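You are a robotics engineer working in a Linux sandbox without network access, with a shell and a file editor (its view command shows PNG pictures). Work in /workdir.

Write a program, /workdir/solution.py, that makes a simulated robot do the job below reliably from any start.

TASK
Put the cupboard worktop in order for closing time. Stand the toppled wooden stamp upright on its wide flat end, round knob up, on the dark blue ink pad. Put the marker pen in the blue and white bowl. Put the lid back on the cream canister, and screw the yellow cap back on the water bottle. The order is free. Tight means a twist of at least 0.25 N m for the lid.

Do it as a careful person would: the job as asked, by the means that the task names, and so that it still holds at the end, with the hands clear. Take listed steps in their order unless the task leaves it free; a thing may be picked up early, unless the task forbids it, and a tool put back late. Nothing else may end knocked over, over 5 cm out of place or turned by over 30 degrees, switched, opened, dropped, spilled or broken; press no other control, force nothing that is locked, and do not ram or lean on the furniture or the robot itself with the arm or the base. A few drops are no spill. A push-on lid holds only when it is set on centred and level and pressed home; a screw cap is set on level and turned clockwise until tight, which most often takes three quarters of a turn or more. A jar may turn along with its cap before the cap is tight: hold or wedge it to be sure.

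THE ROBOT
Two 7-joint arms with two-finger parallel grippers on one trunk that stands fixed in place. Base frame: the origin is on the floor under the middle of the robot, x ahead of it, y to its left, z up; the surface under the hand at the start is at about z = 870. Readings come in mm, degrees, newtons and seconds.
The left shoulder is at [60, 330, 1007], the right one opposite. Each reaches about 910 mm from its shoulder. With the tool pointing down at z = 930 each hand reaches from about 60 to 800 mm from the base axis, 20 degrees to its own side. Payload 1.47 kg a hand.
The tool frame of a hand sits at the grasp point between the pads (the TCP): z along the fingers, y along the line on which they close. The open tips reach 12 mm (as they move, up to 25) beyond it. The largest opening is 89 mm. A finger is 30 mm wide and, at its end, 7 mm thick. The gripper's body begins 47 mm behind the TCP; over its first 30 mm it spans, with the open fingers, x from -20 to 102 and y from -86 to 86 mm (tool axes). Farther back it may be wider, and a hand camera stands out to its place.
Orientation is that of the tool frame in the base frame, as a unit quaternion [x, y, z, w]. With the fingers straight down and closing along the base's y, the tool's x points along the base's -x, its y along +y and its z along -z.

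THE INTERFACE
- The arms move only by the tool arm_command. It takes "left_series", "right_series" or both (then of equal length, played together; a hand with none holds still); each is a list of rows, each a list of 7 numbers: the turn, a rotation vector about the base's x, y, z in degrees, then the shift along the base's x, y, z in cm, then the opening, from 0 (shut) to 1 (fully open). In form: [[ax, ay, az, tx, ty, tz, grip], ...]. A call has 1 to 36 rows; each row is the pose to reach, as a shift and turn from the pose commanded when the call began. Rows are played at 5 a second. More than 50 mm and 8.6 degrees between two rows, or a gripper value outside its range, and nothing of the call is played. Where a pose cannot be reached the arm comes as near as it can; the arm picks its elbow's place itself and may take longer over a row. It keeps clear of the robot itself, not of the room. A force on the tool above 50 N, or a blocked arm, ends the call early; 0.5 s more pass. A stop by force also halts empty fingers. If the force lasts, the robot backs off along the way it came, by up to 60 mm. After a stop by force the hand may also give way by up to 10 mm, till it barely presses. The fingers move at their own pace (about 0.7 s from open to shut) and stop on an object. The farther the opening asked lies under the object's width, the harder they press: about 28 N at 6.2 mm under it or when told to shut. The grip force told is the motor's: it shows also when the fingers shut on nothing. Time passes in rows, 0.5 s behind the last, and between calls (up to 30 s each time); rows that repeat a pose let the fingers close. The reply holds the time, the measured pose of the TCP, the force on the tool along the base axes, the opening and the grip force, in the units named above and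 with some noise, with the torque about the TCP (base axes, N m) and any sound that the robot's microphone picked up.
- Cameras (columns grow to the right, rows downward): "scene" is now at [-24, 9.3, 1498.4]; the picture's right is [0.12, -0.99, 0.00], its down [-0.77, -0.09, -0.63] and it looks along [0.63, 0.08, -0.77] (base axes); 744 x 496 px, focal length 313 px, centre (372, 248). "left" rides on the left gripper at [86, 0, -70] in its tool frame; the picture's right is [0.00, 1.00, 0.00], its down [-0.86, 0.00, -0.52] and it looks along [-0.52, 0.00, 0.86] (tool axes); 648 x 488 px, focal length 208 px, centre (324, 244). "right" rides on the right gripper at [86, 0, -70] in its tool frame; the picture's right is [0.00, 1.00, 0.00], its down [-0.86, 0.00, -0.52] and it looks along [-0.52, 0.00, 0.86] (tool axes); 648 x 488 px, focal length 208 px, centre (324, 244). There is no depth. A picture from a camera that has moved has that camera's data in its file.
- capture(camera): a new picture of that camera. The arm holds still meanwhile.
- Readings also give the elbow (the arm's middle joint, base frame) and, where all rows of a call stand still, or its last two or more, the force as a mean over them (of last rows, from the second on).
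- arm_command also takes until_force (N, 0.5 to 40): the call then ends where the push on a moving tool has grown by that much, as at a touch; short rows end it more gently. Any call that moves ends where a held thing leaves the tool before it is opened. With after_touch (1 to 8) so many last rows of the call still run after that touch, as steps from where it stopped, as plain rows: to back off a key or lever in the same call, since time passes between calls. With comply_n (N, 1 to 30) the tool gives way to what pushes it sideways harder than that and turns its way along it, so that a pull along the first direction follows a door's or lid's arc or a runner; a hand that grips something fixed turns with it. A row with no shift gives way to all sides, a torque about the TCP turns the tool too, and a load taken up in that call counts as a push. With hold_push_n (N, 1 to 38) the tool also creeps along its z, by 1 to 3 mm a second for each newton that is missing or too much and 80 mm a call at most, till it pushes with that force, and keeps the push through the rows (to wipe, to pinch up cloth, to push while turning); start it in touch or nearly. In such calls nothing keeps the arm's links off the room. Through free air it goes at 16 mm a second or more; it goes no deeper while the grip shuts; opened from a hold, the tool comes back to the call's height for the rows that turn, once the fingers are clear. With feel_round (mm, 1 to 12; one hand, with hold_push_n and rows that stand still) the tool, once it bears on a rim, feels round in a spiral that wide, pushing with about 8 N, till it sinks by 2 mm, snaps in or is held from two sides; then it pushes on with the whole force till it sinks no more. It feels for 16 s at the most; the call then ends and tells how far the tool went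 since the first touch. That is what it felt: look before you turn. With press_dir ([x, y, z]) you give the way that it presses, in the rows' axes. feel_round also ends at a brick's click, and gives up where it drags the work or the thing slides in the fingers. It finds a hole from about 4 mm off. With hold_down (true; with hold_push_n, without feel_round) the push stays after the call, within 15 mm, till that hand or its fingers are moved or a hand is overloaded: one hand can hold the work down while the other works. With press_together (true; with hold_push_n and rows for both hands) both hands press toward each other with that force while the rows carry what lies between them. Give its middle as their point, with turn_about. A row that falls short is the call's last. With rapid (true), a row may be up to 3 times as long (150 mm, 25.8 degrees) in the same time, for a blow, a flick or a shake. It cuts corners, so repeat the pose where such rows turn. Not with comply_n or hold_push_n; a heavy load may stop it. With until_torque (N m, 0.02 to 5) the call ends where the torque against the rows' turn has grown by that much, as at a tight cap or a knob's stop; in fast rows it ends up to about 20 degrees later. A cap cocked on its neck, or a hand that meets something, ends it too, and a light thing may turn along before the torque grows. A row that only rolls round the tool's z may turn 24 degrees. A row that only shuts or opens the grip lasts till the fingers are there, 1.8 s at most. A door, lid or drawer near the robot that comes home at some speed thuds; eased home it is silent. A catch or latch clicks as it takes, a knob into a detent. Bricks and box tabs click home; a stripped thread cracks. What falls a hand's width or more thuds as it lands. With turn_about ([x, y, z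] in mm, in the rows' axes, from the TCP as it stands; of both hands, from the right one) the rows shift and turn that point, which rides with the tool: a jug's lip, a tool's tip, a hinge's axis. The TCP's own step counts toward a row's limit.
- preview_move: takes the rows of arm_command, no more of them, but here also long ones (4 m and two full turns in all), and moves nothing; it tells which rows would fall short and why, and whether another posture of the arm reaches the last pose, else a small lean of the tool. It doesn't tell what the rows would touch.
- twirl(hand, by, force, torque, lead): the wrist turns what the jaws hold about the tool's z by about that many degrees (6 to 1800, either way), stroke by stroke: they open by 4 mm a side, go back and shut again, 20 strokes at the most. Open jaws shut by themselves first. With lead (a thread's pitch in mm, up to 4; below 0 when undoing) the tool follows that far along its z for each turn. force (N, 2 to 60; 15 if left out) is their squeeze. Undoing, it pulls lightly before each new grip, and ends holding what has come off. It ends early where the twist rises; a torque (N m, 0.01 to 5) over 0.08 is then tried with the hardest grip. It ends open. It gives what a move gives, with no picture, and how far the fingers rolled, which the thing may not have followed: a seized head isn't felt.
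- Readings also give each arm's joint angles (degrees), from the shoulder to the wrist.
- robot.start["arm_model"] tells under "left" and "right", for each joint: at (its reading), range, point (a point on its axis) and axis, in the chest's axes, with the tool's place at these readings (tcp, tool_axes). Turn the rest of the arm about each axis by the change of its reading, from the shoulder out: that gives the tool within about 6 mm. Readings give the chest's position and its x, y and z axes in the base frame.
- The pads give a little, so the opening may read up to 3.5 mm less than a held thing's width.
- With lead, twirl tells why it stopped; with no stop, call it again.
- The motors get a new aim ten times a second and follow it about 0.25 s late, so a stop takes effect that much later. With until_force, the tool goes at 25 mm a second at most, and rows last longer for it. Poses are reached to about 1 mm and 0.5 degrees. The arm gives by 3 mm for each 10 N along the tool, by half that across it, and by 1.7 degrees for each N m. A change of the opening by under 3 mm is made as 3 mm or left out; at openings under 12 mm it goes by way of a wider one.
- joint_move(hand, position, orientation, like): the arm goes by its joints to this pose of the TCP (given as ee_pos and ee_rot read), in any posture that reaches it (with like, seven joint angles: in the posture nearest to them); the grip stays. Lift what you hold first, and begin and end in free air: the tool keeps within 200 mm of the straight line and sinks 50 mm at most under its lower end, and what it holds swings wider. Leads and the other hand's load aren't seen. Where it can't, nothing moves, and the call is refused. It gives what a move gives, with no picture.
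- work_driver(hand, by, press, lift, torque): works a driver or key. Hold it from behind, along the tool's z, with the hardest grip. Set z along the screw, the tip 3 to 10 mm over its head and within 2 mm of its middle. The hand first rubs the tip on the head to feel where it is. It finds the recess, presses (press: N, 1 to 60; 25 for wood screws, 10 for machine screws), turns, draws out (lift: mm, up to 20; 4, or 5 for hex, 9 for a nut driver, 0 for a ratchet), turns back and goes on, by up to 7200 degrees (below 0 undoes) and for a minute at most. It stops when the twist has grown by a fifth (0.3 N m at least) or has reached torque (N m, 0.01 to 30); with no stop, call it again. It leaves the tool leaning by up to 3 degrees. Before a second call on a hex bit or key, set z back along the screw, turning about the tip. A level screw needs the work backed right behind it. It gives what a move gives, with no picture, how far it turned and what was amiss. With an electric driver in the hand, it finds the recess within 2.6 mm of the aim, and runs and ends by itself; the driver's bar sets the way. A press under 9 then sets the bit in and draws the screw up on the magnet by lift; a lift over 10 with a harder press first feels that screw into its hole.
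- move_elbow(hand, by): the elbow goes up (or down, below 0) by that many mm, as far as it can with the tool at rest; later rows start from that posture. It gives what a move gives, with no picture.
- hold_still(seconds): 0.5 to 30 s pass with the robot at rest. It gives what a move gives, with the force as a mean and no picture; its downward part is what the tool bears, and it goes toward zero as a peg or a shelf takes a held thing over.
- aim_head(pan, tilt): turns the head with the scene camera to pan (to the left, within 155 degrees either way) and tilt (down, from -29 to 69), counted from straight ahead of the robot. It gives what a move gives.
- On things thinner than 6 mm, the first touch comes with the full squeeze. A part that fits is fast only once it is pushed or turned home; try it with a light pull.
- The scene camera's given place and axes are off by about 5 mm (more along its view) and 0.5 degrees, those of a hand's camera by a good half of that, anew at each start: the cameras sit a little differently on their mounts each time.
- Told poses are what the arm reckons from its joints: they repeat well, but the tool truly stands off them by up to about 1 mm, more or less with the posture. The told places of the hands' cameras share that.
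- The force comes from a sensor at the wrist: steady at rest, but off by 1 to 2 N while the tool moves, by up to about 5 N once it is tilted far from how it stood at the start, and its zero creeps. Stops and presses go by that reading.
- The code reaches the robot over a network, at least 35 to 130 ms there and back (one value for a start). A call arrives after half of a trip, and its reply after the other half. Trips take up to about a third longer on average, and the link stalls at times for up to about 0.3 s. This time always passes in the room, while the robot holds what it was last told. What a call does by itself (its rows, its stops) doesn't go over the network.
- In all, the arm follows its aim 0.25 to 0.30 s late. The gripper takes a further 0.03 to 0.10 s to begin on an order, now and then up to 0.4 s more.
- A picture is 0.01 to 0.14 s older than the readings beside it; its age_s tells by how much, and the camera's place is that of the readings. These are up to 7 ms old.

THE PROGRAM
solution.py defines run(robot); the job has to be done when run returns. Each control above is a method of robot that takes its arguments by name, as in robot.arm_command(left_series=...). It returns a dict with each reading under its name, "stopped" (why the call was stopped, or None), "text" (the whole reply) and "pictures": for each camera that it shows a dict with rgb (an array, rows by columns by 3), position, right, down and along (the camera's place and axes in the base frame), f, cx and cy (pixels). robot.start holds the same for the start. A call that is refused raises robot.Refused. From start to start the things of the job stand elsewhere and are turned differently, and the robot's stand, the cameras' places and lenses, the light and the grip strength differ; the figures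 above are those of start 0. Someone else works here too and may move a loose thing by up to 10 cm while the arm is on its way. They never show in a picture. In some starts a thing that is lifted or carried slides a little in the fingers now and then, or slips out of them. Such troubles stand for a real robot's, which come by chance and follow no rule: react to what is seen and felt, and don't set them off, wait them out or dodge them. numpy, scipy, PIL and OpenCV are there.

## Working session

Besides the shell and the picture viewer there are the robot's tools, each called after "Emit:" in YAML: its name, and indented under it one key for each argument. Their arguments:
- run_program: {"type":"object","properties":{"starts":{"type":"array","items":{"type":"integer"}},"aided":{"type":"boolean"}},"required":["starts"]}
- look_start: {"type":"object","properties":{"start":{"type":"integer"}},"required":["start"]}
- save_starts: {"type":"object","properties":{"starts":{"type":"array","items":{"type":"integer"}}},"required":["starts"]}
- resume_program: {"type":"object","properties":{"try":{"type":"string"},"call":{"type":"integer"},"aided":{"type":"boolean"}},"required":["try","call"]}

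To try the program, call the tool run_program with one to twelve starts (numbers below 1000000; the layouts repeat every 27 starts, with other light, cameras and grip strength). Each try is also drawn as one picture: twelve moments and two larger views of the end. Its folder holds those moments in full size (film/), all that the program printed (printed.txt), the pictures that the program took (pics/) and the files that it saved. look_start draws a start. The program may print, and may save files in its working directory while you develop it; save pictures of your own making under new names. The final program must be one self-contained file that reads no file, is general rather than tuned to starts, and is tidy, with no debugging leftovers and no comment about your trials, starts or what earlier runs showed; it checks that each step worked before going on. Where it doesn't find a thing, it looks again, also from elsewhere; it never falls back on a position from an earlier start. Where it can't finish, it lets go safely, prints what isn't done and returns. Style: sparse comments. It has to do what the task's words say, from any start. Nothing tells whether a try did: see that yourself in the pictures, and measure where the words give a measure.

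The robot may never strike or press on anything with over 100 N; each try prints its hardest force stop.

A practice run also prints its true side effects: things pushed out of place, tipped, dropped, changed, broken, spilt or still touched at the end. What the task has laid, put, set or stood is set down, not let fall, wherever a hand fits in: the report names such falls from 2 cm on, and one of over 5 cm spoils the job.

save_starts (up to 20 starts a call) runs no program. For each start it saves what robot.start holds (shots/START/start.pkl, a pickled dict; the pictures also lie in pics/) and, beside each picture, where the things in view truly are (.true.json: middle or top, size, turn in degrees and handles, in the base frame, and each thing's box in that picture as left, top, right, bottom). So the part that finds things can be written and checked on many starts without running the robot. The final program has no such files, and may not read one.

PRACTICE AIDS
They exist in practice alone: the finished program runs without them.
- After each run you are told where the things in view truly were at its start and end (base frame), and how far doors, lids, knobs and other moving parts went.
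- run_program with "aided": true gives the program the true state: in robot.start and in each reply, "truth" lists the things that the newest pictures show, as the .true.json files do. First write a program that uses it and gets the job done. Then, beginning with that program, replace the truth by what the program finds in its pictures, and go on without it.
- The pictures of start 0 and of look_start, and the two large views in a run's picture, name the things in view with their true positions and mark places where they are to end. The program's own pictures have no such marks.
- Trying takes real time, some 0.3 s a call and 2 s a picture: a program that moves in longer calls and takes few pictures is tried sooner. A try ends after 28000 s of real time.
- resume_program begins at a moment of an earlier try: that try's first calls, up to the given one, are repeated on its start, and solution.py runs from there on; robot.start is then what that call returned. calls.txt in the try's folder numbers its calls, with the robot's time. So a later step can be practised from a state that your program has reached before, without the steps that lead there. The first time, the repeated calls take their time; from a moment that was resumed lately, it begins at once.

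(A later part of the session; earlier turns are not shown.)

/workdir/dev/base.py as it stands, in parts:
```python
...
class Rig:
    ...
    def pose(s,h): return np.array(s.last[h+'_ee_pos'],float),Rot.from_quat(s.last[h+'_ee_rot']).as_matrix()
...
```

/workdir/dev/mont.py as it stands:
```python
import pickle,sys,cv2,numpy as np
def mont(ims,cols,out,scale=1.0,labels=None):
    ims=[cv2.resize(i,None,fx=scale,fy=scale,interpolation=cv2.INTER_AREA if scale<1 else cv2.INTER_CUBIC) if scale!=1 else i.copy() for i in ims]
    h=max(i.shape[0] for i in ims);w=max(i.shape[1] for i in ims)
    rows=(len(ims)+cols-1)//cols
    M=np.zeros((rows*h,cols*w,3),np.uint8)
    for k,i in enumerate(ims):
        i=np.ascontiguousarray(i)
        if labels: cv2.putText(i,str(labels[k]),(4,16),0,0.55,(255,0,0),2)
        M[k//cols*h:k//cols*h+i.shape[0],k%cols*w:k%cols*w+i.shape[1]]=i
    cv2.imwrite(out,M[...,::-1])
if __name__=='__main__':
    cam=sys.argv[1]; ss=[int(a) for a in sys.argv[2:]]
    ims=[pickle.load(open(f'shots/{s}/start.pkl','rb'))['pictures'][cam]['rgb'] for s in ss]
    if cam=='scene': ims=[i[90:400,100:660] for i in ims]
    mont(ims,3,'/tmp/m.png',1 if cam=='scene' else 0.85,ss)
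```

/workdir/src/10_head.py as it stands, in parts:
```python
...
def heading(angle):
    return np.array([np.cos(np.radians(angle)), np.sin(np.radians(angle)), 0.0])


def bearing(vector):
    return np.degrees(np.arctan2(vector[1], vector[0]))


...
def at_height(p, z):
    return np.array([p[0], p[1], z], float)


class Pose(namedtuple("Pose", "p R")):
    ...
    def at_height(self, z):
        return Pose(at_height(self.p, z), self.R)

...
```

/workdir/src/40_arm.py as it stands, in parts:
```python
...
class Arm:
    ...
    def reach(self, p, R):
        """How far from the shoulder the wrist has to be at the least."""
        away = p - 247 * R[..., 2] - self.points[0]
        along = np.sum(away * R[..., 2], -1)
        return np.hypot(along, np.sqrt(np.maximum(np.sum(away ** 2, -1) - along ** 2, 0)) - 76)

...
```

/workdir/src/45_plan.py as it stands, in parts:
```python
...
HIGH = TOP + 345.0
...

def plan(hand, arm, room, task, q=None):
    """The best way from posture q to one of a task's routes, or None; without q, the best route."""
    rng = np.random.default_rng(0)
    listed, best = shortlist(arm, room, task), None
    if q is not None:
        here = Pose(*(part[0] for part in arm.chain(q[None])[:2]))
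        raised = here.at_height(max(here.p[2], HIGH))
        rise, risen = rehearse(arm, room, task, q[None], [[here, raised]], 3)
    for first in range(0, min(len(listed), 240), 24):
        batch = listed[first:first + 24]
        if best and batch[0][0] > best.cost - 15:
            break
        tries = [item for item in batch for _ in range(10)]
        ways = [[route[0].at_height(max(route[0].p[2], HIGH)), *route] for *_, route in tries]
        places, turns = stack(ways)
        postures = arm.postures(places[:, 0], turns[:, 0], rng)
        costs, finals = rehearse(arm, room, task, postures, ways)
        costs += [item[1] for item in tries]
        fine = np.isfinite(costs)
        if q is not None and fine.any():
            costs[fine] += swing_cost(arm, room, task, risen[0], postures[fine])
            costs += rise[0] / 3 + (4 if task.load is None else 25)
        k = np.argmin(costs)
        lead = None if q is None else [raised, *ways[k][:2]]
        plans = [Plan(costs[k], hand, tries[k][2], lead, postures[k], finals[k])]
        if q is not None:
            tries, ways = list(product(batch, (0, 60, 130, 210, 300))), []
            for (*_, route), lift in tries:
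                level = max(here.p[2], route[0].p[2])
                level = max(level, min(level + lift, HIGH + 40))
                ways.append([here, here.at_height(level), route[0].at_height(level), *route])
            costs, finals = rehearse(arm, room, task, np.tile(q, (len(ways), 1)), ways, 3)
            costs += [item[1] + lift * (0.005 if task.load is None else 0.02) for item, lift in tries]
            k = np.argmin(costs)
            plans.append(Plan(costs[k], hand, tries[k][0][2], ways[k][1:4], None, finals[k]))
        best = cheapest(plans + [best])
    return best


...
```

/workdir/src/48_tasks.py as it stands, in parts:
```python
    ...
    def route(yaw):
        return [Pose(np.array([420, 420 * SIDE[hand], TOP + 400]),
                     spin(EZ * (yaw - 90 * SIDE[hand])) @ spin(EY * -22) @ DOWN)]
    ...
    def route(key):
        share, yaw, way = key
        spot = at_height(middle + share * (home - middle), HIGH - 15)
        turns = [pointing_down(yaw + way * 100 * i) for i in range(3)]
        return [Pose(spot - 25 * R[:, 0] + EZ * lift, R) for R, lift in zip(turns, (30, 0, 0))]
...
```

```bash
cd /workdir && cat dev/base.py dev/vt.py dev/pt.py dev/summ.py dev/vl.py; cat dev/e3.py
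```

```text
import numpy as np, pickle, time, cv2
from scipy.spatial.transform import Rotation as Rot

def unit(v):
    v=np.asarray(v,float); return v/np.linalg.norm(v)
def rz(a): return Rot.from_euler('z',a,degrees=True).as_matrix()
def ry(a): return Rot.from_euler('y',a,degrees=True).as_matrix()
def rx(a): return Rot.from_euler('x',a,degrees=True).as_matrix()
DOWN=np.diag([-1.,1,-1])
class Rig:
    def __init__(s,robot):
        s.r=robot; s.last=robot.start; s.cmd={}; s.grip={}; s.log=[]
        for h in('left','right'):
            s.cmd[h]=s.pose(h); s.grip[h]=min(1,s.last[h+'_opening']/88.7)
    def pose(s,h): return np.array(s.last[h+'_ee_pos'],float),Rot.from_quat(s.last[h+'_ee_rot']).as_matrix()
    def take(s,r):
        if 'left_ee_pos' in r: s.last=r
        return r
    def move(s,h,p=None,R=None,g=None,step=40,turn=8,hold=0,**kw):
        p0,R0=s.cmd[h]; p=p0 if p is None else np.array(p,float); R=R0 if R is None else R
        g=s.grip[h] if g is None else g
        rv=Rot.from_matrix(R@R0.T).as_rotvec(degrees=True); d=p-p0
        n=int(max(1,np.ceil(np.linalg.norm(d)/step),np.ceil(np.linalg.norm(rv)/turn)))
        if n+hold>36:
            s.move(h,p0+d/2,Rot.from_rotvec(rv/2,degrees=True).as_matrix()@R0,g,step,turn,0,**kw)
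            if s.last['stopped']: return s.last
            return s.move(h,p,R,g,step,turn,hold,**kw)
        rows=[[*map(float,rv*k/n),*map(float,d*k/n/10),float(g)] for k in range(1,n+1)]
        rows+=[rows[-1]]*hold
        r=s.take(s.r.arm_command(**{h+'_series':rows},**kw))
        s.grip[h]=g
        pm,Rm=s.pose(h)
        s.cmd[h]=(p,R)
        if r['stopped'] or np.linalg.norm(pm-p)>6 or kw.get('hold_push_n'): s.cmd[h]=(pm,Rm)
        return r
    def jm(s,h,p,R,**kw):
        r=s.take(s.r.joint_move(hand=h,position=list(map(float,p)),orientation=list(map(float,Rot.from_matrix(R).as_quat())),**kw))
        s.cmd[h]=s.pose(h); return r
    def cap(s,c,tag=''):
        r=s.take(s.r.capture(camera=c)); pic=dict(r['pictures'][c]); pic['cam']=c; pic['tag']=tag
        pic['read']={k:v for k,v in s.last.items() if k not in('pictures','text')}
        s.log.append(pic); return pic
    def save(s): pickle.dump(s.log,open('log.pkl','wb'))
    def show(s,h,t=''):
        L=s.last; print(t,h,'t',L['time'],L[h+'_ee_pos'],'F',L[h+'_force'],'T',L[h+'_wrist_torque'],'op',L[h+'_opening'],L[h+'_finger_force'],'q',L[h+'_joint angles'],L['stopped'])
import sys,pickle,time,glob
sys.path.insert(0,'/workdir/dev')
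from summ import things
from mont import mont
for f in sorted(glob.glob('/workdir/src/[1-4]*.py')): exec(compile(open(f).read(),f,'exec'))
np.set_printoptions(precision=1,suppress=True,linewidth=170)
NM={'cap':'cap','bottle':'water bottle','canister':'canister','lid':'lid','pad':'ink pad','bowl':'cereal bowl','pen':'marker pen','stamp':'rubber stamp','spray':'spray bottle','roll':'roll of bin bags'}
CEN={'stamp':[0,0,39]}
def mkview(cam,pic,read,mount=None):
    parts=[]
    if cam!='scene':
        tool=Pose(np.array(read[cam+'_ee_pos']),Rotation.from_quat(read[cam+'_ee_rot']).as_matrix())
        parts=[tool(p) for p in gripper_parts(read[cam+'_opening'])]
    v=View(cam,pic,np.zeros(6) if mount is None else mount,parts); v.rgb=pic['rgb']; return v
def overlay(v,poses,s=1,crop=None):
    im=v.rgb.copy(); im[v.free<.5,0]=np.minimum(255,im[v.free<.5,0].astype(int)+50)
    im=cv2.resize(im,None,fx=s,fy=s,interpolation=cv2.INTER_CUBIC)
    for n,p in poses.items():
        if p is None: continue
        for pts in [o.points for o in KINDS[n].outlines] or [KINDS[n].cues[0].points]:
            uv=v.pixels(p(pts))
            if np.isfinite(uv).all(): cv2.polylines(im,[cv2.convexHull(((uv*s-.5)*16).astype(np.int32))],True,(255,0,255),1,cv2.LINE_AA,4)
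    if crop is not None:
        c=(v.pixels(crop[0])*s).astype(int); r=crop[1]*s; im=np.pad(im,((r,r),(r,r),(0,0)))[c[1]:c[1]+2*r,c[0]:c[0]+2*r]
    return im
if __name__=='__main__':
    names=sys.argv[1].split(',') if sys.argv[1]!='all' else list(KINDS)
    ss=[int(a) for a in sys.argv[2:]] or range(40); res={n:[] for n in names}; tt={n:0 for n in names}; ims=[]
    for s in ss:
        st=pickle.load(open(f'/workdir/shots/{s}/start.pkl','rb')); T=things(s)
        V=[mkview(c,p,st) for c,p in st['pictures'].items()]; P={}
        for n in names:
            t0=time.time(); p=search(n,V,(190,880,-520,460),TOP); tt[n]+=time.time()-t0; P[n]=p
            if p is None: print(s,n,'none'); continue
            sc=score(n,p,V)[0]; q=0
            if KINDS[n].outlines: pp,q=fit({n:p},V); p=pp[n]; q=q[n]; P[n]=p
            if NM[n] in T:
                e=apart(p(CEN.get(n,[0,0,0])),T[NM[n]]['centre']); ye=wrap(bearing(p.R[:,0])-T[NM[n]]['yaw']) if KINDS[n].symmetry else 0
                ye=(ye+90)%180-90
                if e>12 or abs(ye)>12: print(s,n,'err',round(e),round(ye),p.p,T[NM[n]]['centre'],round(sc,2),support(KINDS[n].cues,p.p[None],p.R[None],V).T*100)
                res[n].append([e,abs(ye),sc*100,q*100])
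            else: res[n].append([0,0,sc*100,q*100]); print(s,n,'(no truth)',p.p,round(sc,2)) if sc<.4 else 0
        ims+=[overlay(v,P) for v in V]
    for n in names: r=np.array(res[n]); print(n.ljust(9),'t %.2f'%(tt[n]/len(ss)),'err,yaw,score,q: min',r.min(0),'med',np.median(r,0),'max',r.max(0))
    mont(ims[:6],3,'/tmp/m.png',0.85)
from vt import *
import os
def world(s):
    f=f'/tmp/w{s}.pkl'
    st=pickle.load(open(f'/workdir/shots/{s}/start.pkl','rb')); T=things(s); at={}
    if os.path.exists(f): miss=pickle.load(open(f,'rb'))
    else:
        V=[mkview(c,p,st) for c,p in st['pictures'].items()]
        miss={n:tuple(search(n,V,(190,880,-520,460),TOP)) for n in KINDS if NM[n] not in T}; pickle.dump(miss,open(f,'wb'))
    for n in KINDS:
        if n in miss: at[n]=Pose(*miss[n]); continue
        t=T[NM[n]]; R=spin(EZ*t['yaw']); c=np.array(t['centre'])
        if n=='stamp':
            u=np.array(t['handles'][0])-c; R=spin(EZ*(bearing(u)+90))@spin(EX*90); at[n]=Pose(c-R[:,2]*39,R)
        else: at[n]=Pose(at_height(c,879 if n=='pen' else TOP),R)
    chest=Pose(np.array(st['chest position']),np.array(st['chest axes']).T)
    return st,at,{h:Arm(st['arm_model'][h],chest) for h in HANDS}
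def fmt(p): return 'NONE' if p is None else f"{p.hand[0]} {p.cost:.0f} {p.key}"
if __name__=='__main__':
  what=sys.argv[1]
  for s in [int(a) for a in sys.argv[2:]] or range(27):
    st,at,arms=world(s); t0=time.time()
    wall=max(at['bowl'].p[0]+75,at['spray'].p[0]+40,at['lid'].p[0]+56)
    q={h:np.array(st[h+'_joint angles']) for h in HANDS}
    def room(h,skip=(),qo=None): return Room({k:v for k,v in at.items() if k not in skip},wall,arms[OTHER[h]].balls(q[OTHER[h]] if qo is None else qo,SPAN))
    for h in HANDS: q[h]=plan(h,arms[h],room(h),parking(h),q[h]).final
    out=[]
    if what=='cap':
      for h in HANDS:
        b=OTHER[h]; o=f'hold {b[0]} pick0 {fmt(plan(h,arms[h],room(h),taking_cap(at)))[:4]}:'
        for way in range(0,141,20):
          hold=plan(b,arms[b],room(b),holding_bottle(at,-SIDE[b]*way))
          if hold is None: continue
          tp=plan(h,arms[h],room(h,('cap',),hold.final),capping(at,Pose(EZ*27,DOWN)))
          if tp is None: continue
          pk=plan(h,arms[h],room(h,qo=hold.final),taking_cap(at))
          o+=f' {way}:{hold.cost+tp.cost:.0f}'+(f'+{pk.cost:.0f}' if pk else '')
        out.append(o)
    if what=='lid':
      for h in HANDS:
        out.append(fmt(plan(h,arms[h],room(h),taking_lid(at)))+' / '+fmt(plan(h,arms[h],room(h,('lid',)),lidding(at,Pose(EZ*53,DOWN)))))
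    if what in('pen','stamp'):
      for h in HANDS:
        tk=(taking_pen if what=='pen' else taking_stamp)(at); pk=plan(h,arms[h],room(h),tk)
        if pk is None: out.append('NONE'); continue
        g=tk.route(pk.key)[-1].inverse()@at[what]
        pl=(dropping_off_pen if what=='pen' else standing_stamp)(at,g)
        out.append(fmt(pk)+' / '+fmt(plan(h,arms[h],room(h,(what,)),pl)))
    print(s,' | '.join(out),'%.0fs'%(time.time()-t0),flush=True)
import json,pickle,sys,glob
import numpy as np
def things(s):
    out={}
    for c in ['scene','left','right']:
        for t in json.load(open(f'shots/{s}/pics/000_{c}.true.json'))['things']:
            n=t['name']
            if n=='lid': n='cap' if t['size'][0]<50 else 'lid'
            if n in out and out[n]['centre']!=t['centre']: n=n+str(t['centre'])
            out.setdefault(n,t)
    return out
if __name__=='__main__':
  key=['rubber stamp','ink pad','water bottle','cap','canister','lid','marker pen','cereal bowl']
  for s in range(28):
    T=things(s)
    st=pickle.load(open(f'shots/{s}/start.pkl','rb'))
    print(s,' '.join(f"{k.split()[-1][:4]}({T[k]['centre'][0]:.0f},{T[k]['centre'][1]:.0f}"+(f",{T[k]['yaw']:.0f}" if k in('rubber stamp','marker pen') else '')+')' if k in T else k+'??' for k in key), 'z',T['canister']['foot_top_z'][0])
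  from collections import defaultdict
  S=defaultdict(set)
  for s in range(40):
    for k,t in things(s).items():
        if 'size' in t and 'crumb' not in k: S[k.split('[')[0]].add(tuple(t['size']))
  for k in S: print(k,sorted(S[k]))
import pickle,sys
sys.path.insert(0,'/workdir/dev')
from mont import mont
L=pickle.load(open(sys.argv[1]+'/log.pkl','rb'))
ix=[int(a) for a in sys.argv[3:]] or range(len(L))
mont([L[i]['rgb'] for i in ix],3 if len(ix)>4 else 2,'/tmp/m.png',float(sys.argv[2]),[f"{i} {L[i]['tag']}" for i in ix])
def brief(r): print('   ',{k:v for k,v in r.items() if k not in('truth','text','pictures') and not k.startswith(('left_','right_','chest','head','left j','right j'))})
def run(robot):
    g=Rig(robot); t=T(robot)
    l=np.array(t['lid']['centre']); c=np.array(t['canister']['centre'])
    h='right'
    g.move(h,[l[0],l[1],1100]); g.move(h,[l[0],l[1],945],g=0.5)
    g.move(h,[l[0],l[1],905],step=3,until_force=4); g.show(h,'touch'); p=g.pose(h)[0]
    g.move(h,p+[0,0,2.5]); g.move(h,g=0,hold=3); g.show(h,'grip'); g.cap(h,'lid grip')
    g.move(h,[l[0],l[1],1100],hold=3); g.show(h,'lift'); g.cap(h,'lid held'); tr(g.last,['lid'])
    g.move(h,[c[0]+1.5,c[1]+1,1100]); g.cap(h,'lid over'); g.move(h,[c[0]+1.5,c[1]+1,1070])
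    g.move(h,[c[0]+1.5,c[1]+1,1030],step=2,until_force=4); g.show(h,'touch'); g.cap(h,'lid touch'); tr(g.last,['lid','canister'])
    r=g.move(h,hold=14,hold_push_n=30); g.show(h,'push'); brief(r); g.cap(h,'lid pushed'); tr(g.last,['lid','canister'])
    p=g.pose(h)[0]
    for k in (1,2,3):
        g.move(h,p+[0,0,2*k],hold=2); g.show(h,'pull'); g.cap(h,'pull') if k==3 else 0
    tr(g.last,['lid','canister'])
    g.move(h,p+[0,0,2],hold=2)
    g.move(h,g=0.5,hold=3); g.move(h,[c[0],c[1],1150]); g.cap(h,'lid done'); tr(g.last,['lid','canister'])
    # pen
    n=np.array(t['marker pen']['centre']); b=np.array(t['cereal bowl']['centre'])
    R=rz(t['marker pen']['yaw']-180)@DOWN
    g.jm(h,[n[0],n[1],1100],R,like=[0,0,0,100,0,80,-170]); g.show(h,'jm')
    g.move(h,[n[0],n[1],897],g=0.5); g.move(h,g=0,hold=3); g.show(h,'pen grip'); g.move(h,[n[0],n[1],1050]); g.cap(h,'pen held'); tr(g.last,['marker pen'])
    R=rz(60)@ry(-28)@DOWN; a=rz(60)@[1,0,0]; z=R[:,2]
    g.move(h,b*[1,1,0]+a*20+[0,0,1000]-z*18,R); g.show(h,'over'); g.cap(h,'pen over'); tr(g.last,['marker pen'])
    g.move(h,b*[1,1,0]+a*20+[0,0,905]-z*18,step=4,until_force=3); g.show(h,'touch'); g.cap(h,'pen touch'); tr(g.last,['marker pen','cereal bowl'])
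    g.move(h,g=0.4,hold=4); g.cap(h,'pen rel'); tr(g.last,['marker pen','cereal bowl'])
    g.move(h,g.pose(h)[0]+[0,0,120]); g.cap(h,'pen done'); tr(g.last,['marker pen','cereal bowl'])
    g.move(h,[400,-350,1220])
    # stamp
    h='left'; s=t['rubber stamp']; k=np.array(s['handles'][0]); pad=np.array(t['ink pad']['centre'])
    u=rz(s['yaw']+90)@[1,0,0]; ez=np.array([0,0,1.]); a=np.radians(45)
    R=frame(-u*np.sin(a)-ez*np.cos(a),ez); off=np.array([-6,0,15.])
    p=k-R@off
    g.jm(h,p+[0,0,250],R,like=[10,-40,0,140,0,50,0]); g.show(h,'jm')
    g.move(h,p-R[:,2]*50,g=0.65); g.show(h); g.cap(h,'stamp pre'); g.cap('scene')
    g.move(h,p,step=15); g.move(h,g=0,hold=3); g.show(h,'grip'); g.cap(h,'stamp grip'); tr(g.last,['rubber stamp'])
    g.move(h,p+[0,0,110]); g.cap(h,'stamp lift'); tr(g.last,['rubber stamp'])
    R2=R@rz(90); g.move(h,None,R2); R2=R@rz(180); g.move(h,None,R2); g.show(h,'rolled'); g.cap(h,'stamp rolled'); tr(g.last,['rubber stamp'])
    R2=rz(-20)@R2
    p=pad*[1,1,0]+[0,0,883+60.4]-R2@off
    g.move(h,p+[0,0,25],R2); g.cap(h,'stamp over'); g.cap('scene'); tr(g.last,['rubber stamp'])
    g.move(h,p-[0,0,10],step=2,until_force=3); g.show(h,'touch'); print(p); tr(g.last,['rubber stamp'])
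    g.move(h,g=0.6,hold=4); g.move(h,g.pose(h)[0]-R2[:,2]*70); g.cap(h,'stamp done'); tr(g.last,['rubber stamp','ink pad'])
    g.save()
```

View /workdir/start0/pics/000_scene.png

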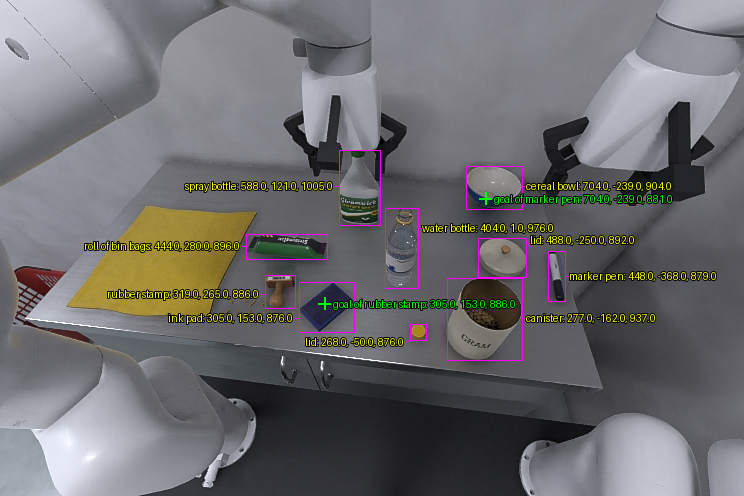

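```bash
cd /workdir && python3 dev/summ.py; ls runs/*; cat runs/005*/printed.txt | head -60; python3 - <<'E'
import pickle
st=pickle.load(open('shots/0/start.pkl','rb'))
print(st['arm_model']['left'])
print([k for k in st])
E
```

```text
0 stam(319,265,100) pad(305,153) bott(404,1) cap(268,-50) cani(277,-162) lid(488,-250) pen(448,-368,174) bowl(704,-239) z 870.0
1 stam(427,271,96) pad(398,192) bott(599,122) cap(466,-50) cani(497,-316) lid?? pen(558,-110,-89) bowl(761,-56) z 870.0
2 stam(321,235,80) pad(282,162) bott(374,-264) cap(267,-100) cani(268,-393) lid(487,-300) pen(321,-43,-92) bowl(690,-212) z 870.0
3 stam(419,215,100) pad(359,12) bott(653,-247) cap(400,-202) cani(418,-375) lid?? pen(610,-132,38) bowl(799,-210) z 870.0
4 stam(369,265,100) pad(299,173) bott(496,124) cap(392,-50) cani(409,-346) lid(612,-250) pen(403,-97,174) bowl(737,-90) z 870.0
5 stam(369,315,100) pad(359,210) bott(520,66) cap(350,64) cani(427,-253) lid(570,-136) pen(274,-32,-73) bowl(696,52) z 870.0
6 stam(369,265,100) pad(449,82) bott(546,-30) cap(420,-50) cani(302,-160) lid?? pen(366,4,-9) bowl(702,-63) z 870.0
7 stam(369,265,100) pad(425,48) bott(609,110) cap(445,-50) cani(419,-227) lid?? pen(491,-102,2) bowl(698,-49) z 870.0
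8 stam(423,263,105) pad(396,200) bott(387,53) cap(354,-50) cani(426,-306) lid(574,-250) pen(447,-113,-90) bowl(644,-27) z 870.0
9 stam(464,308,28) pad(400,198) bott(547,75) cap(400,0) cani(358,-178) lid?? pen(361,-94,-1) bowl(803,-69) z 870.0
10 stam(319,215,100) pad(303,-7) bott(498,7) cap(350,-100) cani(333,-329) lid?? pen(452,-98,34) bowl(672,-125) z 870.0
11 stam(398,257,142) pad(395,185) bott(511,-27) cap(350,-17) cani(477,-393) lid?? pen(350,-159,-65) bowl(735,-190) z 870.0
12 stam(419,315,100) pad(511,150) bott(635,263) cap(400,77) cani(382,-114) lid(620,-123) pen(405,-7,-168) bowl(752,64) z 870.0
13 stam(419,215,100) pad(410,81) bott(578,-11) cap(400,-14) cani(447,-387) lid?? pen(452,-168,93) bowl(726,-62) z 870.0
14 stam(369,265,100) pad(362,188) bott(443,31) cap(350,43) cani(299,-108) lid?? pen(538,15,-111) bowl(697,17) z 870.0
15 stam(369,315,100) pad(312,-1) bott(422,143) cap(383,0) cani(441,-248) lid?? pen(299,-169,118) bowl(747,-10) z 870.0
16 stam(360,277,102) pad(373,204) bott(368,-99) cap(350,22) cani(330,-330) lid(570,-178) pen(435,40,-94) bowl(661,14) z 870.0
17 stam(369,265,100) pad(550,82) bott(411,49) cap(350,-130) cani(388,-318) lid?? pen(531,-102,5) bowl(732,-134) z 870.0
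18 stam(369,265,100) pad(390,148) bott(480,-26) cap(350,0) cani(413,-316) lid?? pen(298,-117,-52) bowl(725,-70) z 870.0
19 stam(319,265,100) pad(560,180) bott(401,120) cap(394,-50) cani(282,-247) lid?? pen(469,-231,-168) bowl(564,-39) z 870.0
20 stam(419,315,100) pad(352,197) bott(461,36) cap(353,0) cani(413,-200) lid(573,-200) pen(323,-192,78) bowl(804,-52) z 870.0
21 stam(369,315,100) pad(286,231) bott(408,165) cap(312,0) cani(320,-251) lid(532,-200) pen(373,-75,-97) bowl(708,-59) z 870.0
22 stam(421,328,81) pad(322,280) bott(495,67) cap(350,-41) cani(435,-260) lid(570,-241) pen(356,-121,-21) bowl(716,-56) z 870.0
23 stam(367,316,96) pad(372,247) bott(555,4) cap(394,0) cani(441,-121) lid?? pen(345,-189,95) bowl(722,-5) z 870.0
24 stam(419,265,100) pad(408,80) bott(615,44) cap(486,-50) cani(423,-313) lid?? pen(403,-174,-167) bowl(798,-32) z 870.0
25 stam(419,215,100) pad(372,102) bott(591,75) cap(400,-17) cani(455,-398) lid?? pen(406,-95,179) bowl(763,-53) z 870.0
26 stam(420,216,97) pad(413,198) bott(388,33) cap(350,-54) cani(426,-243) lid(570,-254) pen(450,-144,-180) bowl(657,-95) z 870.0
27 stam(319,265,100) pad(305,153) bott(404,1) cap(268,-50) cani(277,-162) lid(488,-250) pen(448,-368,174) bowl(704,-239) z 870.0
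rubber stamp [(62.0, 32.0, 78.0)]
ink pad [(100.0, 70.0, 13.0)]
water bottle [(64.0, 64.0, 213.0)]
canister [(106.0, 106.0, 135.0)]
marker pen [(135.0, 20.0, 18.0)]
cereal bowl [(150.0, 148.0, 68.0)]
spray bottle [(111.0, 58.0, 270.0)]
roll of bin bags [(190.0, 50.0, 53.0)]
cap [(32.0, 32.0, 13.0)]
lid [(112.0, 112.0, 44.0)]
runs/003_start0:
calls.txt
film
film.png
log.pkl
pics
printed.txt
solution.py

runs/004_start0:
calls.txt
film
film.png
log.pkl
pics
printed.txt
solution.py

runs/005_start0:
calls.txt
film
film.png
log.pkl
pics
printed.txt
solution.py
touch right t 5.9 [487.4, -250.1, 919.9] F [0.3, -0.3, 0.9] T [0.03, 0.01, 0.0] op 44.5 0.1 q [74.6, -7.4, -62.6, 128.7, -7.9, 55.0, -163.2] stopped in row 11 (right hand): the force on the tool changed by as much as was asked; the commanded pose now lies on the row's line, as far along as the tool got
grip right t 8.4 [487.6, -250.1, 922.2] F [0.3, 0.2, 0.1] T [0.0, 0.04, 0.0] op 20.4 27.8 q [74.5, -7.7, -62.4, 128.5, -8.3, 55.4, -163.0] None
lift right t 10.7 [488.4, -249.9, 1099.7] F [0.1, 0.0, -0.7] T [-0.01, 0.0, -0.01] op 20.4 27.6 q [71.3, -14.3, -52.7, 103.5, -11.4, 85.4, -159.6] None
   truth lid [489.0, -250.0, 1070.0] 90.0 0 [1048.0, 1091.0]
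touch right t 15.8 [279.3, -160.6, 1056.2] F [0.1, 0.1, 0.2] T [-0.02, 0.0, 0.01] op 20.4 28.1 q [68.4, -43.6, -20.8, 136.0, -14.2, 85.9, -125.9] stopped in row 10 (right hand): the force on the tool changed by as much as was asked; the commanded pose now lies on the row's line, as far along as the tool got
   truth canister [277.0, -162.0, 937.0] -107.0 0 [870.0, 1005.0]
   truth lid [280.0, -161.0, 1026.0] 90.0 1 [1003.0, 1050.0]
push right t 19.5 [281.2, -159.7, 1050.9] F [-1.3, -3.5, 28.8] T [-0.44, 0.58, 0.03] op 21.1 28.0 q [68.3, -43.3, -21.3, 136.6, -14.2, 84.9, -126.2] None
    {'stopped': None, 'time': 19.5}
   truth canister [277.0, -162.0, 937.0] -107.0 0 [870.0, 1005.0]
   truth lid [281.0, -160.0, 1019.0] 91.0 8 [987.0, 1051.0]
pull right t 20.8 [281.2, -159.7, 1050.9] F [-0.4, -2.5, 25.1] T [-0.36, 0.53, 0.01] op 21.1 27.6 q [68.2, -43.4, -21.3, 136.7, -14.2, 84.9, -126.2] None
pull right t 21.9 [281.2, -159.7, 1051.0] F [0.4, -1.4, 21.2] T [-0.31, 0.46, 0.0] op 21.1 28.0 q [68.2, -43.4, -21.2, 136.7, -14.2, 84.9, -126.2] None
pull right t 23.1 [281.2, -159.9, 1051.0] F [1.2, -0.7, 17.6] T [-0.26, 0.41, 0.02] op 20.7 28.3 q [68.2, -43.5, -21.2, 136.7, -14.2, 84.9, -126.2] None
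   truth canister [277.0, -162.0, 937.0] -107.0 0 [870.0, 1005.0]
   truth lid [281.0, -160.0, 1019.0] 91.0 8 [988.0, 1050.0]
   truth canister [278.0, -162.0, 937.0] -107.0 0 [870.0, 1005.0]
   truth lid [277.0, -161.0, 1014.0] 90.0 0 [992.0, 1036.0]
jm right t 29.6 [448.2, -368.7, 1099.8] F [0.2, 0.3, -0.1] T [-0.04, 0.03, 0.0] op 44.5 0.1 q [16.0, -17.9, -17.8, 112.3, -5.4, 84.6, -174.4] None
pen grip right t 32.9 [449.1, -365.3, 906.9] F [-4.4, 3.5, 17.9] T [0.09, 0.15, 0.01] op 15.3 27.6 q [15.9, -11.6, -20.9, 139.2, -4.6, 51.3, -175.8] None
   truth marker pen [474.0, -371.0, 878.0] 173.0 36 [865.0, 892.0]
over right t 36.8 [637.2, -268.3, 1003.7] F [0.5, 0.7, 0.3] T [-0.1, 0.09, -0.01] op 0.0 22.5 q [128.2, -93.6, -56.6, 97.8, -87.2, 103.0, -175.3] None
   truth marker pen [474.0, -371.0, 878.0] 173.0 36 [865.0, 892.0]
touch right t 38.8 [642.5, -266.0, 995.2] F [0.6, 0.6, 0.3] T [-0.08, 0.09, 0.0] op 0.0 22.4 q [128.5, -94.0, -57.6, 97.6, -88.0, 102.0, -175.1] None
   truth marker pen [474.0, -371.0, 878.0] 173.0 36 [865.0, 892.0]
   truth cereal bowl [704.0, -239.0, 904.0] -23.0 0 [870.0, 938.0]
   truth marker pen [474.0, -371.0, 878.0] 173.0 36 [865.0, 892.0]
   truth cereal bowl [704.0, -239.0, 904.0] -23.0 0 [870.0, 938.0]
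   truth marker pen [474.0, -371.0, 878.0] 173.0 36 [865.0, 892.0]
   truth cereal bowl [704.0, -239.0, 904.0] -23.0 0 [870.0, 938.0]
jm left t 48.9 [291.6, 260.1, 1150.7] F [0.7, -0.3, 0.4] T [0.04, 0.12, 0.03] op 88.7 0.2 q [43.5, -74.8, 3.9, 150.5, -32.9, 77.5, 54.9] None
 left t 51.1 [256.8, 253.0, 939.3] F [-0.4, 0.0, -0.4] T [0.01, -0.04, -0.01] op 58.1 0.0 q [129.5, -110.7, -22.4, 181.0, -66.6, 139.1, 113.3] None
grip left t 53.8 [264.6, 257.5, 945.6] F [0.0, -0.1, 0.4] T [0.01, 0.06, -0.01] op 0.0 22.8 q [134.5, -110.4, -24.2, 181.2, -70.1, 145.5, 114.6] None
   truth rubber stamp [319.0, 265.0, 886.0] 100.0 89 [869.0, 902.0]
   truth rubber stamp [319.0, 265.0, 886.0] 100.0 89 [869.0, 902.0]
rolled left t 61.1 [287.6, 255.1, 997.5] F [0.6, -0.1, 0.1] T [0.02, 0.08, 0.0] op 0.0 22.9 q [141.4, -108.1, -18.8, 168.5, -68.9, 148.9, -68.9] None
   truth rubber stamp [319.0, 265.0, 886.0] 100.0 89 [869.0, 902.0]
   truth rubber stamp [319.0, 265.0, 886.0] 100.0 89 [869.0, 902.0]
touch left t 66.6 [290.8, 156.0, 939.9] F [0.4, 0.5, 0.0] T [-0.04, 0.05, -0.06] op 0.0 22.6 q [115.1, -98.8, -43.0, 177.8, -88.8, 106.6, -87.9] None
[290.37635095 155.57854388 949.76396103]
   truth rubber stamp [319.0, 265.0, 886.0] 100.0 89 [869.0, 902.0]
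   truth rubber stamp [319.0, 265.0, 886.0] 100.0 89 [869.0, 902.0]
   truth ink pad [305.0, 153.0, 876.0] -38.0 0 [870.0, 883.0]
{'at': [38.04, -11.32, -1.73, 91.24, -0.34, 100.04, -143.77], 'range': [[-175.0, 175.0], [-116.0, 118.0], [-175.0, 175.0], [-3.0, 181.0], [-175.0, 175.0], [-95.0, 178.0], [-175.0, 175.0]], 'point': [[60.0, 330.0, 0.0], [60.0, 330.0, 0.0], [14.7, 365.4, 287.3], [56.2, 335.0, 297.6], [317.4, 143.8, 433.8], [317.4, 143.8, 433.8], [378.7, 98.8, 336.8]], 'axis': [[0.0, 0.0, -1.0], [0.6162, 0.7876, 0.0], [0.1545, -0.1209, -0.9806], [0.5927, 0.8054, -0.0059], [-0.7937, 0.5827, -0.1748], [0.5918, 0.8061, 0.0], [-0.0004, 0.0003, 1.0]], 'slides': [False, False, False, False, False, False, False], 'tcp': [378.8, 98.7, 187.0], 'tool_axes': [[-1.0, 0.0009, -0.0004], [0.0009, 1.0, -0.0003], [0.0004, -0.0003, -1.0]]}
['stopped', 'text', 'time', 'left_ee_pos', 'left_ee_rot', 'left_force', 'left_wrist_torque', 'left_opening', 'left_finger_force', 'left_joint angles', 'left_elbow', 'right_ee_pos', 'right_ee_rot', 'right_force', 'right_wrist_torque', 'right_opening', 'right_finger_force', 'right_joint angles', 'right_elbow', 'chest position', 'chest axes', 'head pan, tilt', 'pictures', 'arm_model']
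```

```bash
cd /workdir && python3 - <<'E'
import re
s=open('src/45_plan.py').read()
s=s.replace('''def plan(hand, arm''','''def aloft(arm, pose, z):
    """A pose lifted to height z, and drawn in toward the shoulder as far as the reach demands."""
    spots = at_height(pose.p, max(z, pose.p[2])) - np.arange(0, 300, 10)[:, None] * heading(
        bearing(pose.p - arm.points[0]))
    return Pose(spots[np.argmax(arm.reach(spots, pose.R) <= max(610, arm.reach(*pose)))], pose.R)


def plan(hand, arm''')
s=s.replace("raised = here.at_height(max(here.p[2], HIGH))","raised = aloft(arm, here, HIGH)")
s=s.replace("ways = [[route[0].at_height(max(route[0].p[2], HIGH)), *route] for *_, route in tries]",
 "ways = [way for *_, route in batch for way in [[aloft(arm, route[0], HIGH), *route]] * 10]")
s=s.replace("ways.append([here, here.at_height(level), route[0].at_height(level), *route])",
 "ways.append([here, aloft(arm, here, level), aloft(arm, route[0], level), *route])")
open('src/45_plan.py','w').write(s)
E
export OMP_NUM_THREADS=1; (python3 dev/pt.py lid > /tmp/lid.txt; python3 dev/pt.py pen > /tmp/pen.txt) & timeout 560 python3 dev/pt.py cap > /tmp/cap.txt; wait; cat /tmp/lid.txt /tmp/pen.txt /tmp/cap.txt
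```

```text
0 NONE / l 0 30 | r 1 240 / r 1 210 0s
1 NONE / NONE | r 1 285 / r 1 105 0s
2 NONE / NONE | r 2 135 / r 1 165 0s
3 NONE / NONE | r 1 75 / r 1 180 0s
4 NONE / NONE | r 1 240 / r 1 180 0s
5 NONE / NONE | r 1 300 / r 1 195 0s
6 NONE / l 0 45 | r 1 300 / r 1 135 0s
7 NONE / NONE | r 1 300 / r 1 195 0s
8 NONE / NONE | r 1 255 / r 1 180 0s
9 NONE / l 0 45 | r 1 75 / r 1 180 0s
10 NONE / NONE | r 1 240 / r 1 180 0s
11 NONE / NONE | r 1 300 / r 1 105 0s
12 NONE / l 0 45 | r 1 300 / r 1 195 0s
13 NONE / NONE | r 1 75 / r 1 180 0s
14 NONE / l 1 135 | r 1 315 / r 1 195 0s
15 NONE / NONE | r 1 135 / r 1 195 0s
16 NONE / NONE | r 1 315 / r 1 225 0s
17 NONE / NONE | r 1 120 / r 1 180 0s
18 NONE / NONE | r 1 135 / r 1 180 0s
19 NONE / l 1 75 | r 1 75 / r 1 165 0s
20 NONE / l 1 195 | r 1 195 / r 1 195 0s
21 NONE / l 1 45 | r 1 75 / r 1 180 0s
22 NONE / NONE | r 1 195 / r 1 195 0s
23 NONE / l 1 105 | r 1 75 / r 1 135 0s
24 NONE / NONE | r 1 255 / r 1 180 0s
25 NONE / NONE | r 1 75 / r 1 180 0s
26 NONE / NONE | r 1 150 / r 1 195 0s
0 l 49 (22, 30, 7, 180, 40) / l 46 (180, 8, 0, 20) | r 18 (0, 0, 0, 0, 40) / r 5 (315, 20, 0, 0) 1s
1 l 18 (0, 0, 0, 180, 40) / l 39 (300, 30, 0, 20) | r 18 (0, 0, 0, 180, 40) / r 7 (45, 20, 180, 0) 1s
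2 l 18 (0, 0, 0, 180, 40) / NONE | r 18 (0, 0, 0, 180, 40) / r 5 (315, 20, 180, 0) 1s
3 l 34 (0, 0, -7, 0, 40) / NONE | r 24 (0, 0, 0, 0, 40) / r 18 (60, 8, 180, -20) 1s
4 l 23 (-22, 0, 0, 180, 40) / l 15 (315, 30, 0, 0) | r 23 (-22, 0, 0, 0, 40) / r 4 (60, 20, 0, 0) 1s
5 l 18 (0, 0, 0, 180, 40) / l 5 (45, 20, 180, 0) | r 18 (0, 0, 0, 180, 40) / r 6 (60, 20, 0, 0) 1s
6 l 18 (0, 0, 0, 180, 40) / l 13 (315, 20, 180, 0) | r 18 (0, 0, 0, 0, 40) / r 6 (60, 20, 180, 0) 1s
7 l 18 (0, 0, 0, 180, 40) / l 3 (0, 20, 180, 0) | r 18 (0, 0, 0, 180, 40) / r 2 (75, 20, 180, 0) 1s
8 l 18 (0, 0, 0, 180, 40) / l 17 (300, 8, 0, 20) | r 18 (0, 0, 0, 180, 40) / r 7 (60, 20, 180, 0) 1s
9 l 51 (44, 30, 0, 180, 40) / l 35 (0, 8, 180, 0) | r 52 (44, 30, 0, 180, 40) / r 17 (225, 8, 0, 0) 1s
10 l 18 (0, 0, 0, 0, 40) / l 17 (270, 8, 180, 20) | r 24 (-22, 0, 0, 180, 40) / r 4 (60, 20, 0, 0) 1s
11 l 18 (0, 0, 0, 180, 40) / NONE | r 19 (0, 0, 0, 180, 40) / r 6 (315, 20, 180, 0) 1s
12 l 27 (-22, 0, 0, 180, 40) / l 10 (315, 20, 0, 0) | r 27 (-22, 0, 0, 0, 40) / r 12 (60, 30, 0, 0) 1s
13 l 18 (0, 0, 0, 0, 40) / l 23 (30, 8, 0, -20) | r 18 (0, 0, 0, 180, 40) / r 6 (60, 20, 0, 0) 1s
14 l 28 (-44, 0, 0, 0, 40) / l 27 (45, 20, 0, 0) | r 38 (44, 30, 0, 0, 40) / r 8 (240, 20, 0, 0) 1s
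15 l 19 (0, 0, 0, 0, 40) / l 18 (300, 20, 180, 20) | r 20 (0, 0, 0, 180, 40) / r 9 (60, 30, 0, 0) 1s
16 l 18 (0, 0, 0, 0, 40) / l 5 (45, 20, 0, 0) | r 18 (0, 0, 0, 0, 40) / r 5 (315, 20, 0, 0) 1s
17 l 18 (0, 0, 0, 180, 40) / NONE | r 18 (0, 0, 0, 180, 40) / r 6 (60, 20, 0, 0) 1s
18 l 18 (0, 0, 0, 180, 40) / l 17 (315, 30, 0, 0) | r 19 (0, 0, 0, 180, 40) / r 6 (60, 20, 0, 0) 1s
19 l 25 (0, 15, 0, 0, 40) / l 1 (45, 20, 0, 0) | r 18 (0, 0, 0, 0, 40) / r 1 (300, 20, 180, 0) 1s
20 l 49 (-44, -15, -7, 0, 40) / l 43 (345, 20, 0, 20) | r 45 (-44, -30, 0, 0, 40) / r 17 (225, 8, 180, 0) 1s
21 l 18 (0, 0, 0, 0, 40) / l 17 (270, 8, 180, 20) | r 18 (0, 0, 0, 0, 40) / r 5 (315, 20, 0, 0) 1s
22 l 18 (0, 0, 0, 180, 40) / l 18 (285, 8, 0, 20) | r 18 (0, 0, 0, 0, 40) / r 6 (60, 20, 180, 0) 1s
23 l 23 (-22, 0, 0, 0, 40) / l 16 (240, 8, 180, 20) | r 25 (-22, 0, 0, 180, 40) / r 4 (60, 20, 0, 0) 1s
24 l 19 (0, 0, 0, 180, 40) / NONE | r 19 (0, 0, 0, 0, 40) / r 19 (75, 20, 0, -20) 1s
25 l 19 (0, 0, 0, 180, 40) / l 38 (45, 30, 0, -20) | r 19 (0, 0, 0, 0, 40) / r 9 (60, 30, 180, 0) 1s
26 l 29 (-44, 0, 0, 180, 40) / l 27 (315, 20, 0, 0) | r 29 (-44, 0, 0, 0, 40) / r 24 (120, 8, 180, 0) 1s
0 hold r pick0 l 15: 0:33 100:9+22 120:5+22 140:43+15 | hold l pick0 r 15: 0:22 20:10 40:22 60:13+32 80:8+17 100:17+15 120:32+15 2s
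1 hold r pick0 l 14: 0:5 20:7 40:17 60:7 80:7 100:7+16 120:51+14 | hold l pick0 r 14: 2s
2 hold r pick0 l 14: | hold l pick0 r 15: 20:13 40:7 60:15 80:7 100:4+18 120:39+16 2s
3 hold r pick0 l 14: | hold l pick0 r 14: 0:6 20:5 40:10+25 60:10+15 1s
4 hold r pick0 l 14: 0:4 20:6 40:13 60:10 80:5 100:4+48 120:5+16 140:48+15 | hold l pick0 r 15: 2s
5 hold r pick0 l 14: 0:5 20:7 40:22 60:21+16 120:5+14 | hold l pick0 r 14: 2s
6 hold r pick0 l 14: 60:24 80:8 100:6+68 120:9+44 | hold l pick0 r 15: 0:6 20:8 40:19 60:12 80:15+33 100:6+16 2s
7 hold r pick0 l 14: 0:6 20:7 40:20 100:35+15 | hold l pick0 r 14: 2s
8 hold r pick0 l 14: 20:9 40:12 60:13 80:10 120:22 140:6 | hold l pick0 r 14: 0:15 20:20 60:22+14 80:6+14 100:5+14 120:16+14 140:17+14 3s
9 hold r pick0 l 14: 0:4 20:7 80:43+15 100:6+14 120:4+14 | hold l pick0 r 14: 2s
10 hold r pick0 l 14: 0:5 20:9 40:33 100:8+15 120:14+15 | hold l pick0 r 14: 0:5+21 20:9+20 40:22+14 60:15+14 80:16+14 100:6+14 3s
11 hold r pick0 l 14: 0:5 20:10 40:17 60:8+16 120:12+14 140:56+14 | hold l pick0 r 14: 0:5 20:8 40:23 60:11+26 80:14+15 100:17+14 3s
12 hold r pick0 l 14: 0:55 20:66 | hold l pick0 r 14: 1s
13 hold r pick0 l 14: | hold l pick0 r 14: 1s
14 hold r pick0 l 15: 0:15 100:5 120:6+42 140:5+15 | hold l pick0 r 14: 0:16 20:12 40:21 60:9 80:6 100:16 120:14 2s
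15 hold r pick0 l 14: 0:17+49 20:6 40:10 60:15 80:10 120:5 140:5 | hold l pick0 r 14: 0:12+49 60:8+14 80:6+14 100:13+14 120:12+14 140:10+14 3s
16 hold r pick0 l 14: 0:30+46 120:7+14 140:4+14 | hold l pick0 r 14: 20:21 40:10 60:15 80:7 100:6 120:7 2s
17 hold r pick0 l 14: 0:26+14 20:7+17 40:14 60:13 120:5 140:13 | hold l pick0 r 14: 0:10+14 20:15+14 60:12+14 80:5+14 100:10+14 120:14+14 140:6+14 4s
18 hold r pick0 l 14: 0:5 20:10 40:15 60:17 120:6+14 140:6+14 | hold l pick0 r 14: 0:5 20:8 40:26 60:9 80:8 100:11+14 3s
19 hold r pick0 l 14: 20:9+14 40:10+15 80:42 100:15 120:33 140:54 | hold l pick0 r 14: 0:12+14 40:41+14 60:12+14 80:9+14 100:17+14 120:10+14 140:10+14 4s
20 hold r pick0 l 14: 0:5 20:7 40:19 120:5+14 140:4+14 | hold l pick0 r 14: 0:5 20:10 40:18 60:7 80:5+24 100:10+16 120:16+14 3s
21 hold r pick0 l 14: 0:22 20:7 40:8 60:19 80:55 100:5+29 120:4+15 140:54+15 | hold l pick0 r 14: 0:24+14 60:12+14 80:7+14 100:10+14 120:15+14 140:27+14 3s
22 hold r pick0 l 14: 0:4 20:7 40:19 60:17 120:6+14 140:54+14 | hold l pick0 r 14: 0:6+26 20:11+16 40:14+14 60:8+14 80:11+14 100:13+14 3s
23 hold r pick0 l 14: 100:33+15 120:7+14 | hold l pick0 r 14: 20:19 40:17 60:14 80:14+15 100:7+14 1s
24 hold r pick0 l 14: | hold l pick0 r 14: 1s
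25 hold r pick0 l 14: 0:5 20:10 40:16 60:7+16 80:4+14 100:7+14 120:14+14 | hold l pick0 r 14: 2s
26 hold r pick0 l 14: 20:9 40:14 60:14 80:18 140:55 | hold l pick0 r 15: 0:24 20:13 60:20+16 80:8+15 100:8+15 120:15+15 140:14+15 2s
```

```bash
cd /workdir && cat runs/005*/calls.txt | head -20; ls runs/005*/pics | head -5; cat runs/005*/pics/*left.json | head -30; python3 dev/vl.py runs/005_start0 0.7 0 1 2 3 4 6
```

```text
1 1.8 s arm_command
2 3.2 s arm_command
3 5.9 s arm_command
4 6.7 s arm_command
5 8.4 s arm_command
6 8.5 s capture
7 10.7 s arm_command
8 10.7 s capture
9 12.5 s arm_command
10 12.5 s capture
11 13.3 s arm_command
12 15.8 s arm_command
13 15.9 s capture
14 19.5 s arm_command
15 19.6 s capture
16 20.8 s arm_command
17 21.9 s arm_command
18 23.1 s arm_command
19 23.1 s capture
20 24.3 s arm_command
000_left.json
000_left.png
000_right.json
000_right.png
000_scene.json
{"position": [293.0, 98.0, 1263.7], "right": [0.0011, 1.0, -0.0001], "down": [0.8559, -0.0008, 0.517], "along": [0.517, -0.0006, -0.8559], "f": 207.7, "cx": 324.0, "cy": 244.0, "age_s": 0.131}{"position": [266.9, 253.0, 1049.4], "right": [0.1763, -0.9843, -0.0045], "down": [-0.9527, -0.1695, -0.2523], "along": [0.2477, 0.0487, -0.9676], "f": 207.7, "cx": 324.0, "cy": 244.0, "age_s": 0.108}{"position": [267.5, 252.6, 1056.3], "right": [0.1902, -0.9809, -0.0396], "down": [-0.9311, -0.1675, -0.324], "along": [0.3112, 0.0985, -0.9452], "f": 207.7, "cx": 324.0, "cy": 244.0, "age_s": 0.103}{"position": [299.3, 256.2, 1107.2], "right": [0.1753, -0.9845, -0.0011], "down": [-0.9565, -0.1701, -0.2371], "along": [0.2331, 0.0427, -0.9715], "f": 207.7, "cx": 324.0, "cy": 244.0, "age_s": 0.099}{"position": [179.2, 235.4, 986.9], "right": [-0.1673, 0.9859, -0.0056], "down": [0.245, 0.0471, 0.9684], "along":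 [0.955, 0.1606, -0.2494], "f": 207.7, "cx": 324.0, "cy": 244.0, "age_s": 0.116}{"position": [182.6, 174.5, 964.8], "right": [0.1757, 0.9845, 0.0012], "down": [0.2438, -0.0448, 0.9688], "along": [0.9537, -0.1699, -0.248], "f": 207.7, "cx": 324.0, "cy": 244.0, "age_s": 0.116}{"position": [134.1, 183.4, 979.1], "right": [0.1803, 0.9836, -0.0037], "down": [0.2423, -0.0408, 0.9693], "along": [0.9533, -0.1757, -0.2457], "f": 207.7, "cx": 324.0, "cy": 244.0, "age_s": 0.122}
```

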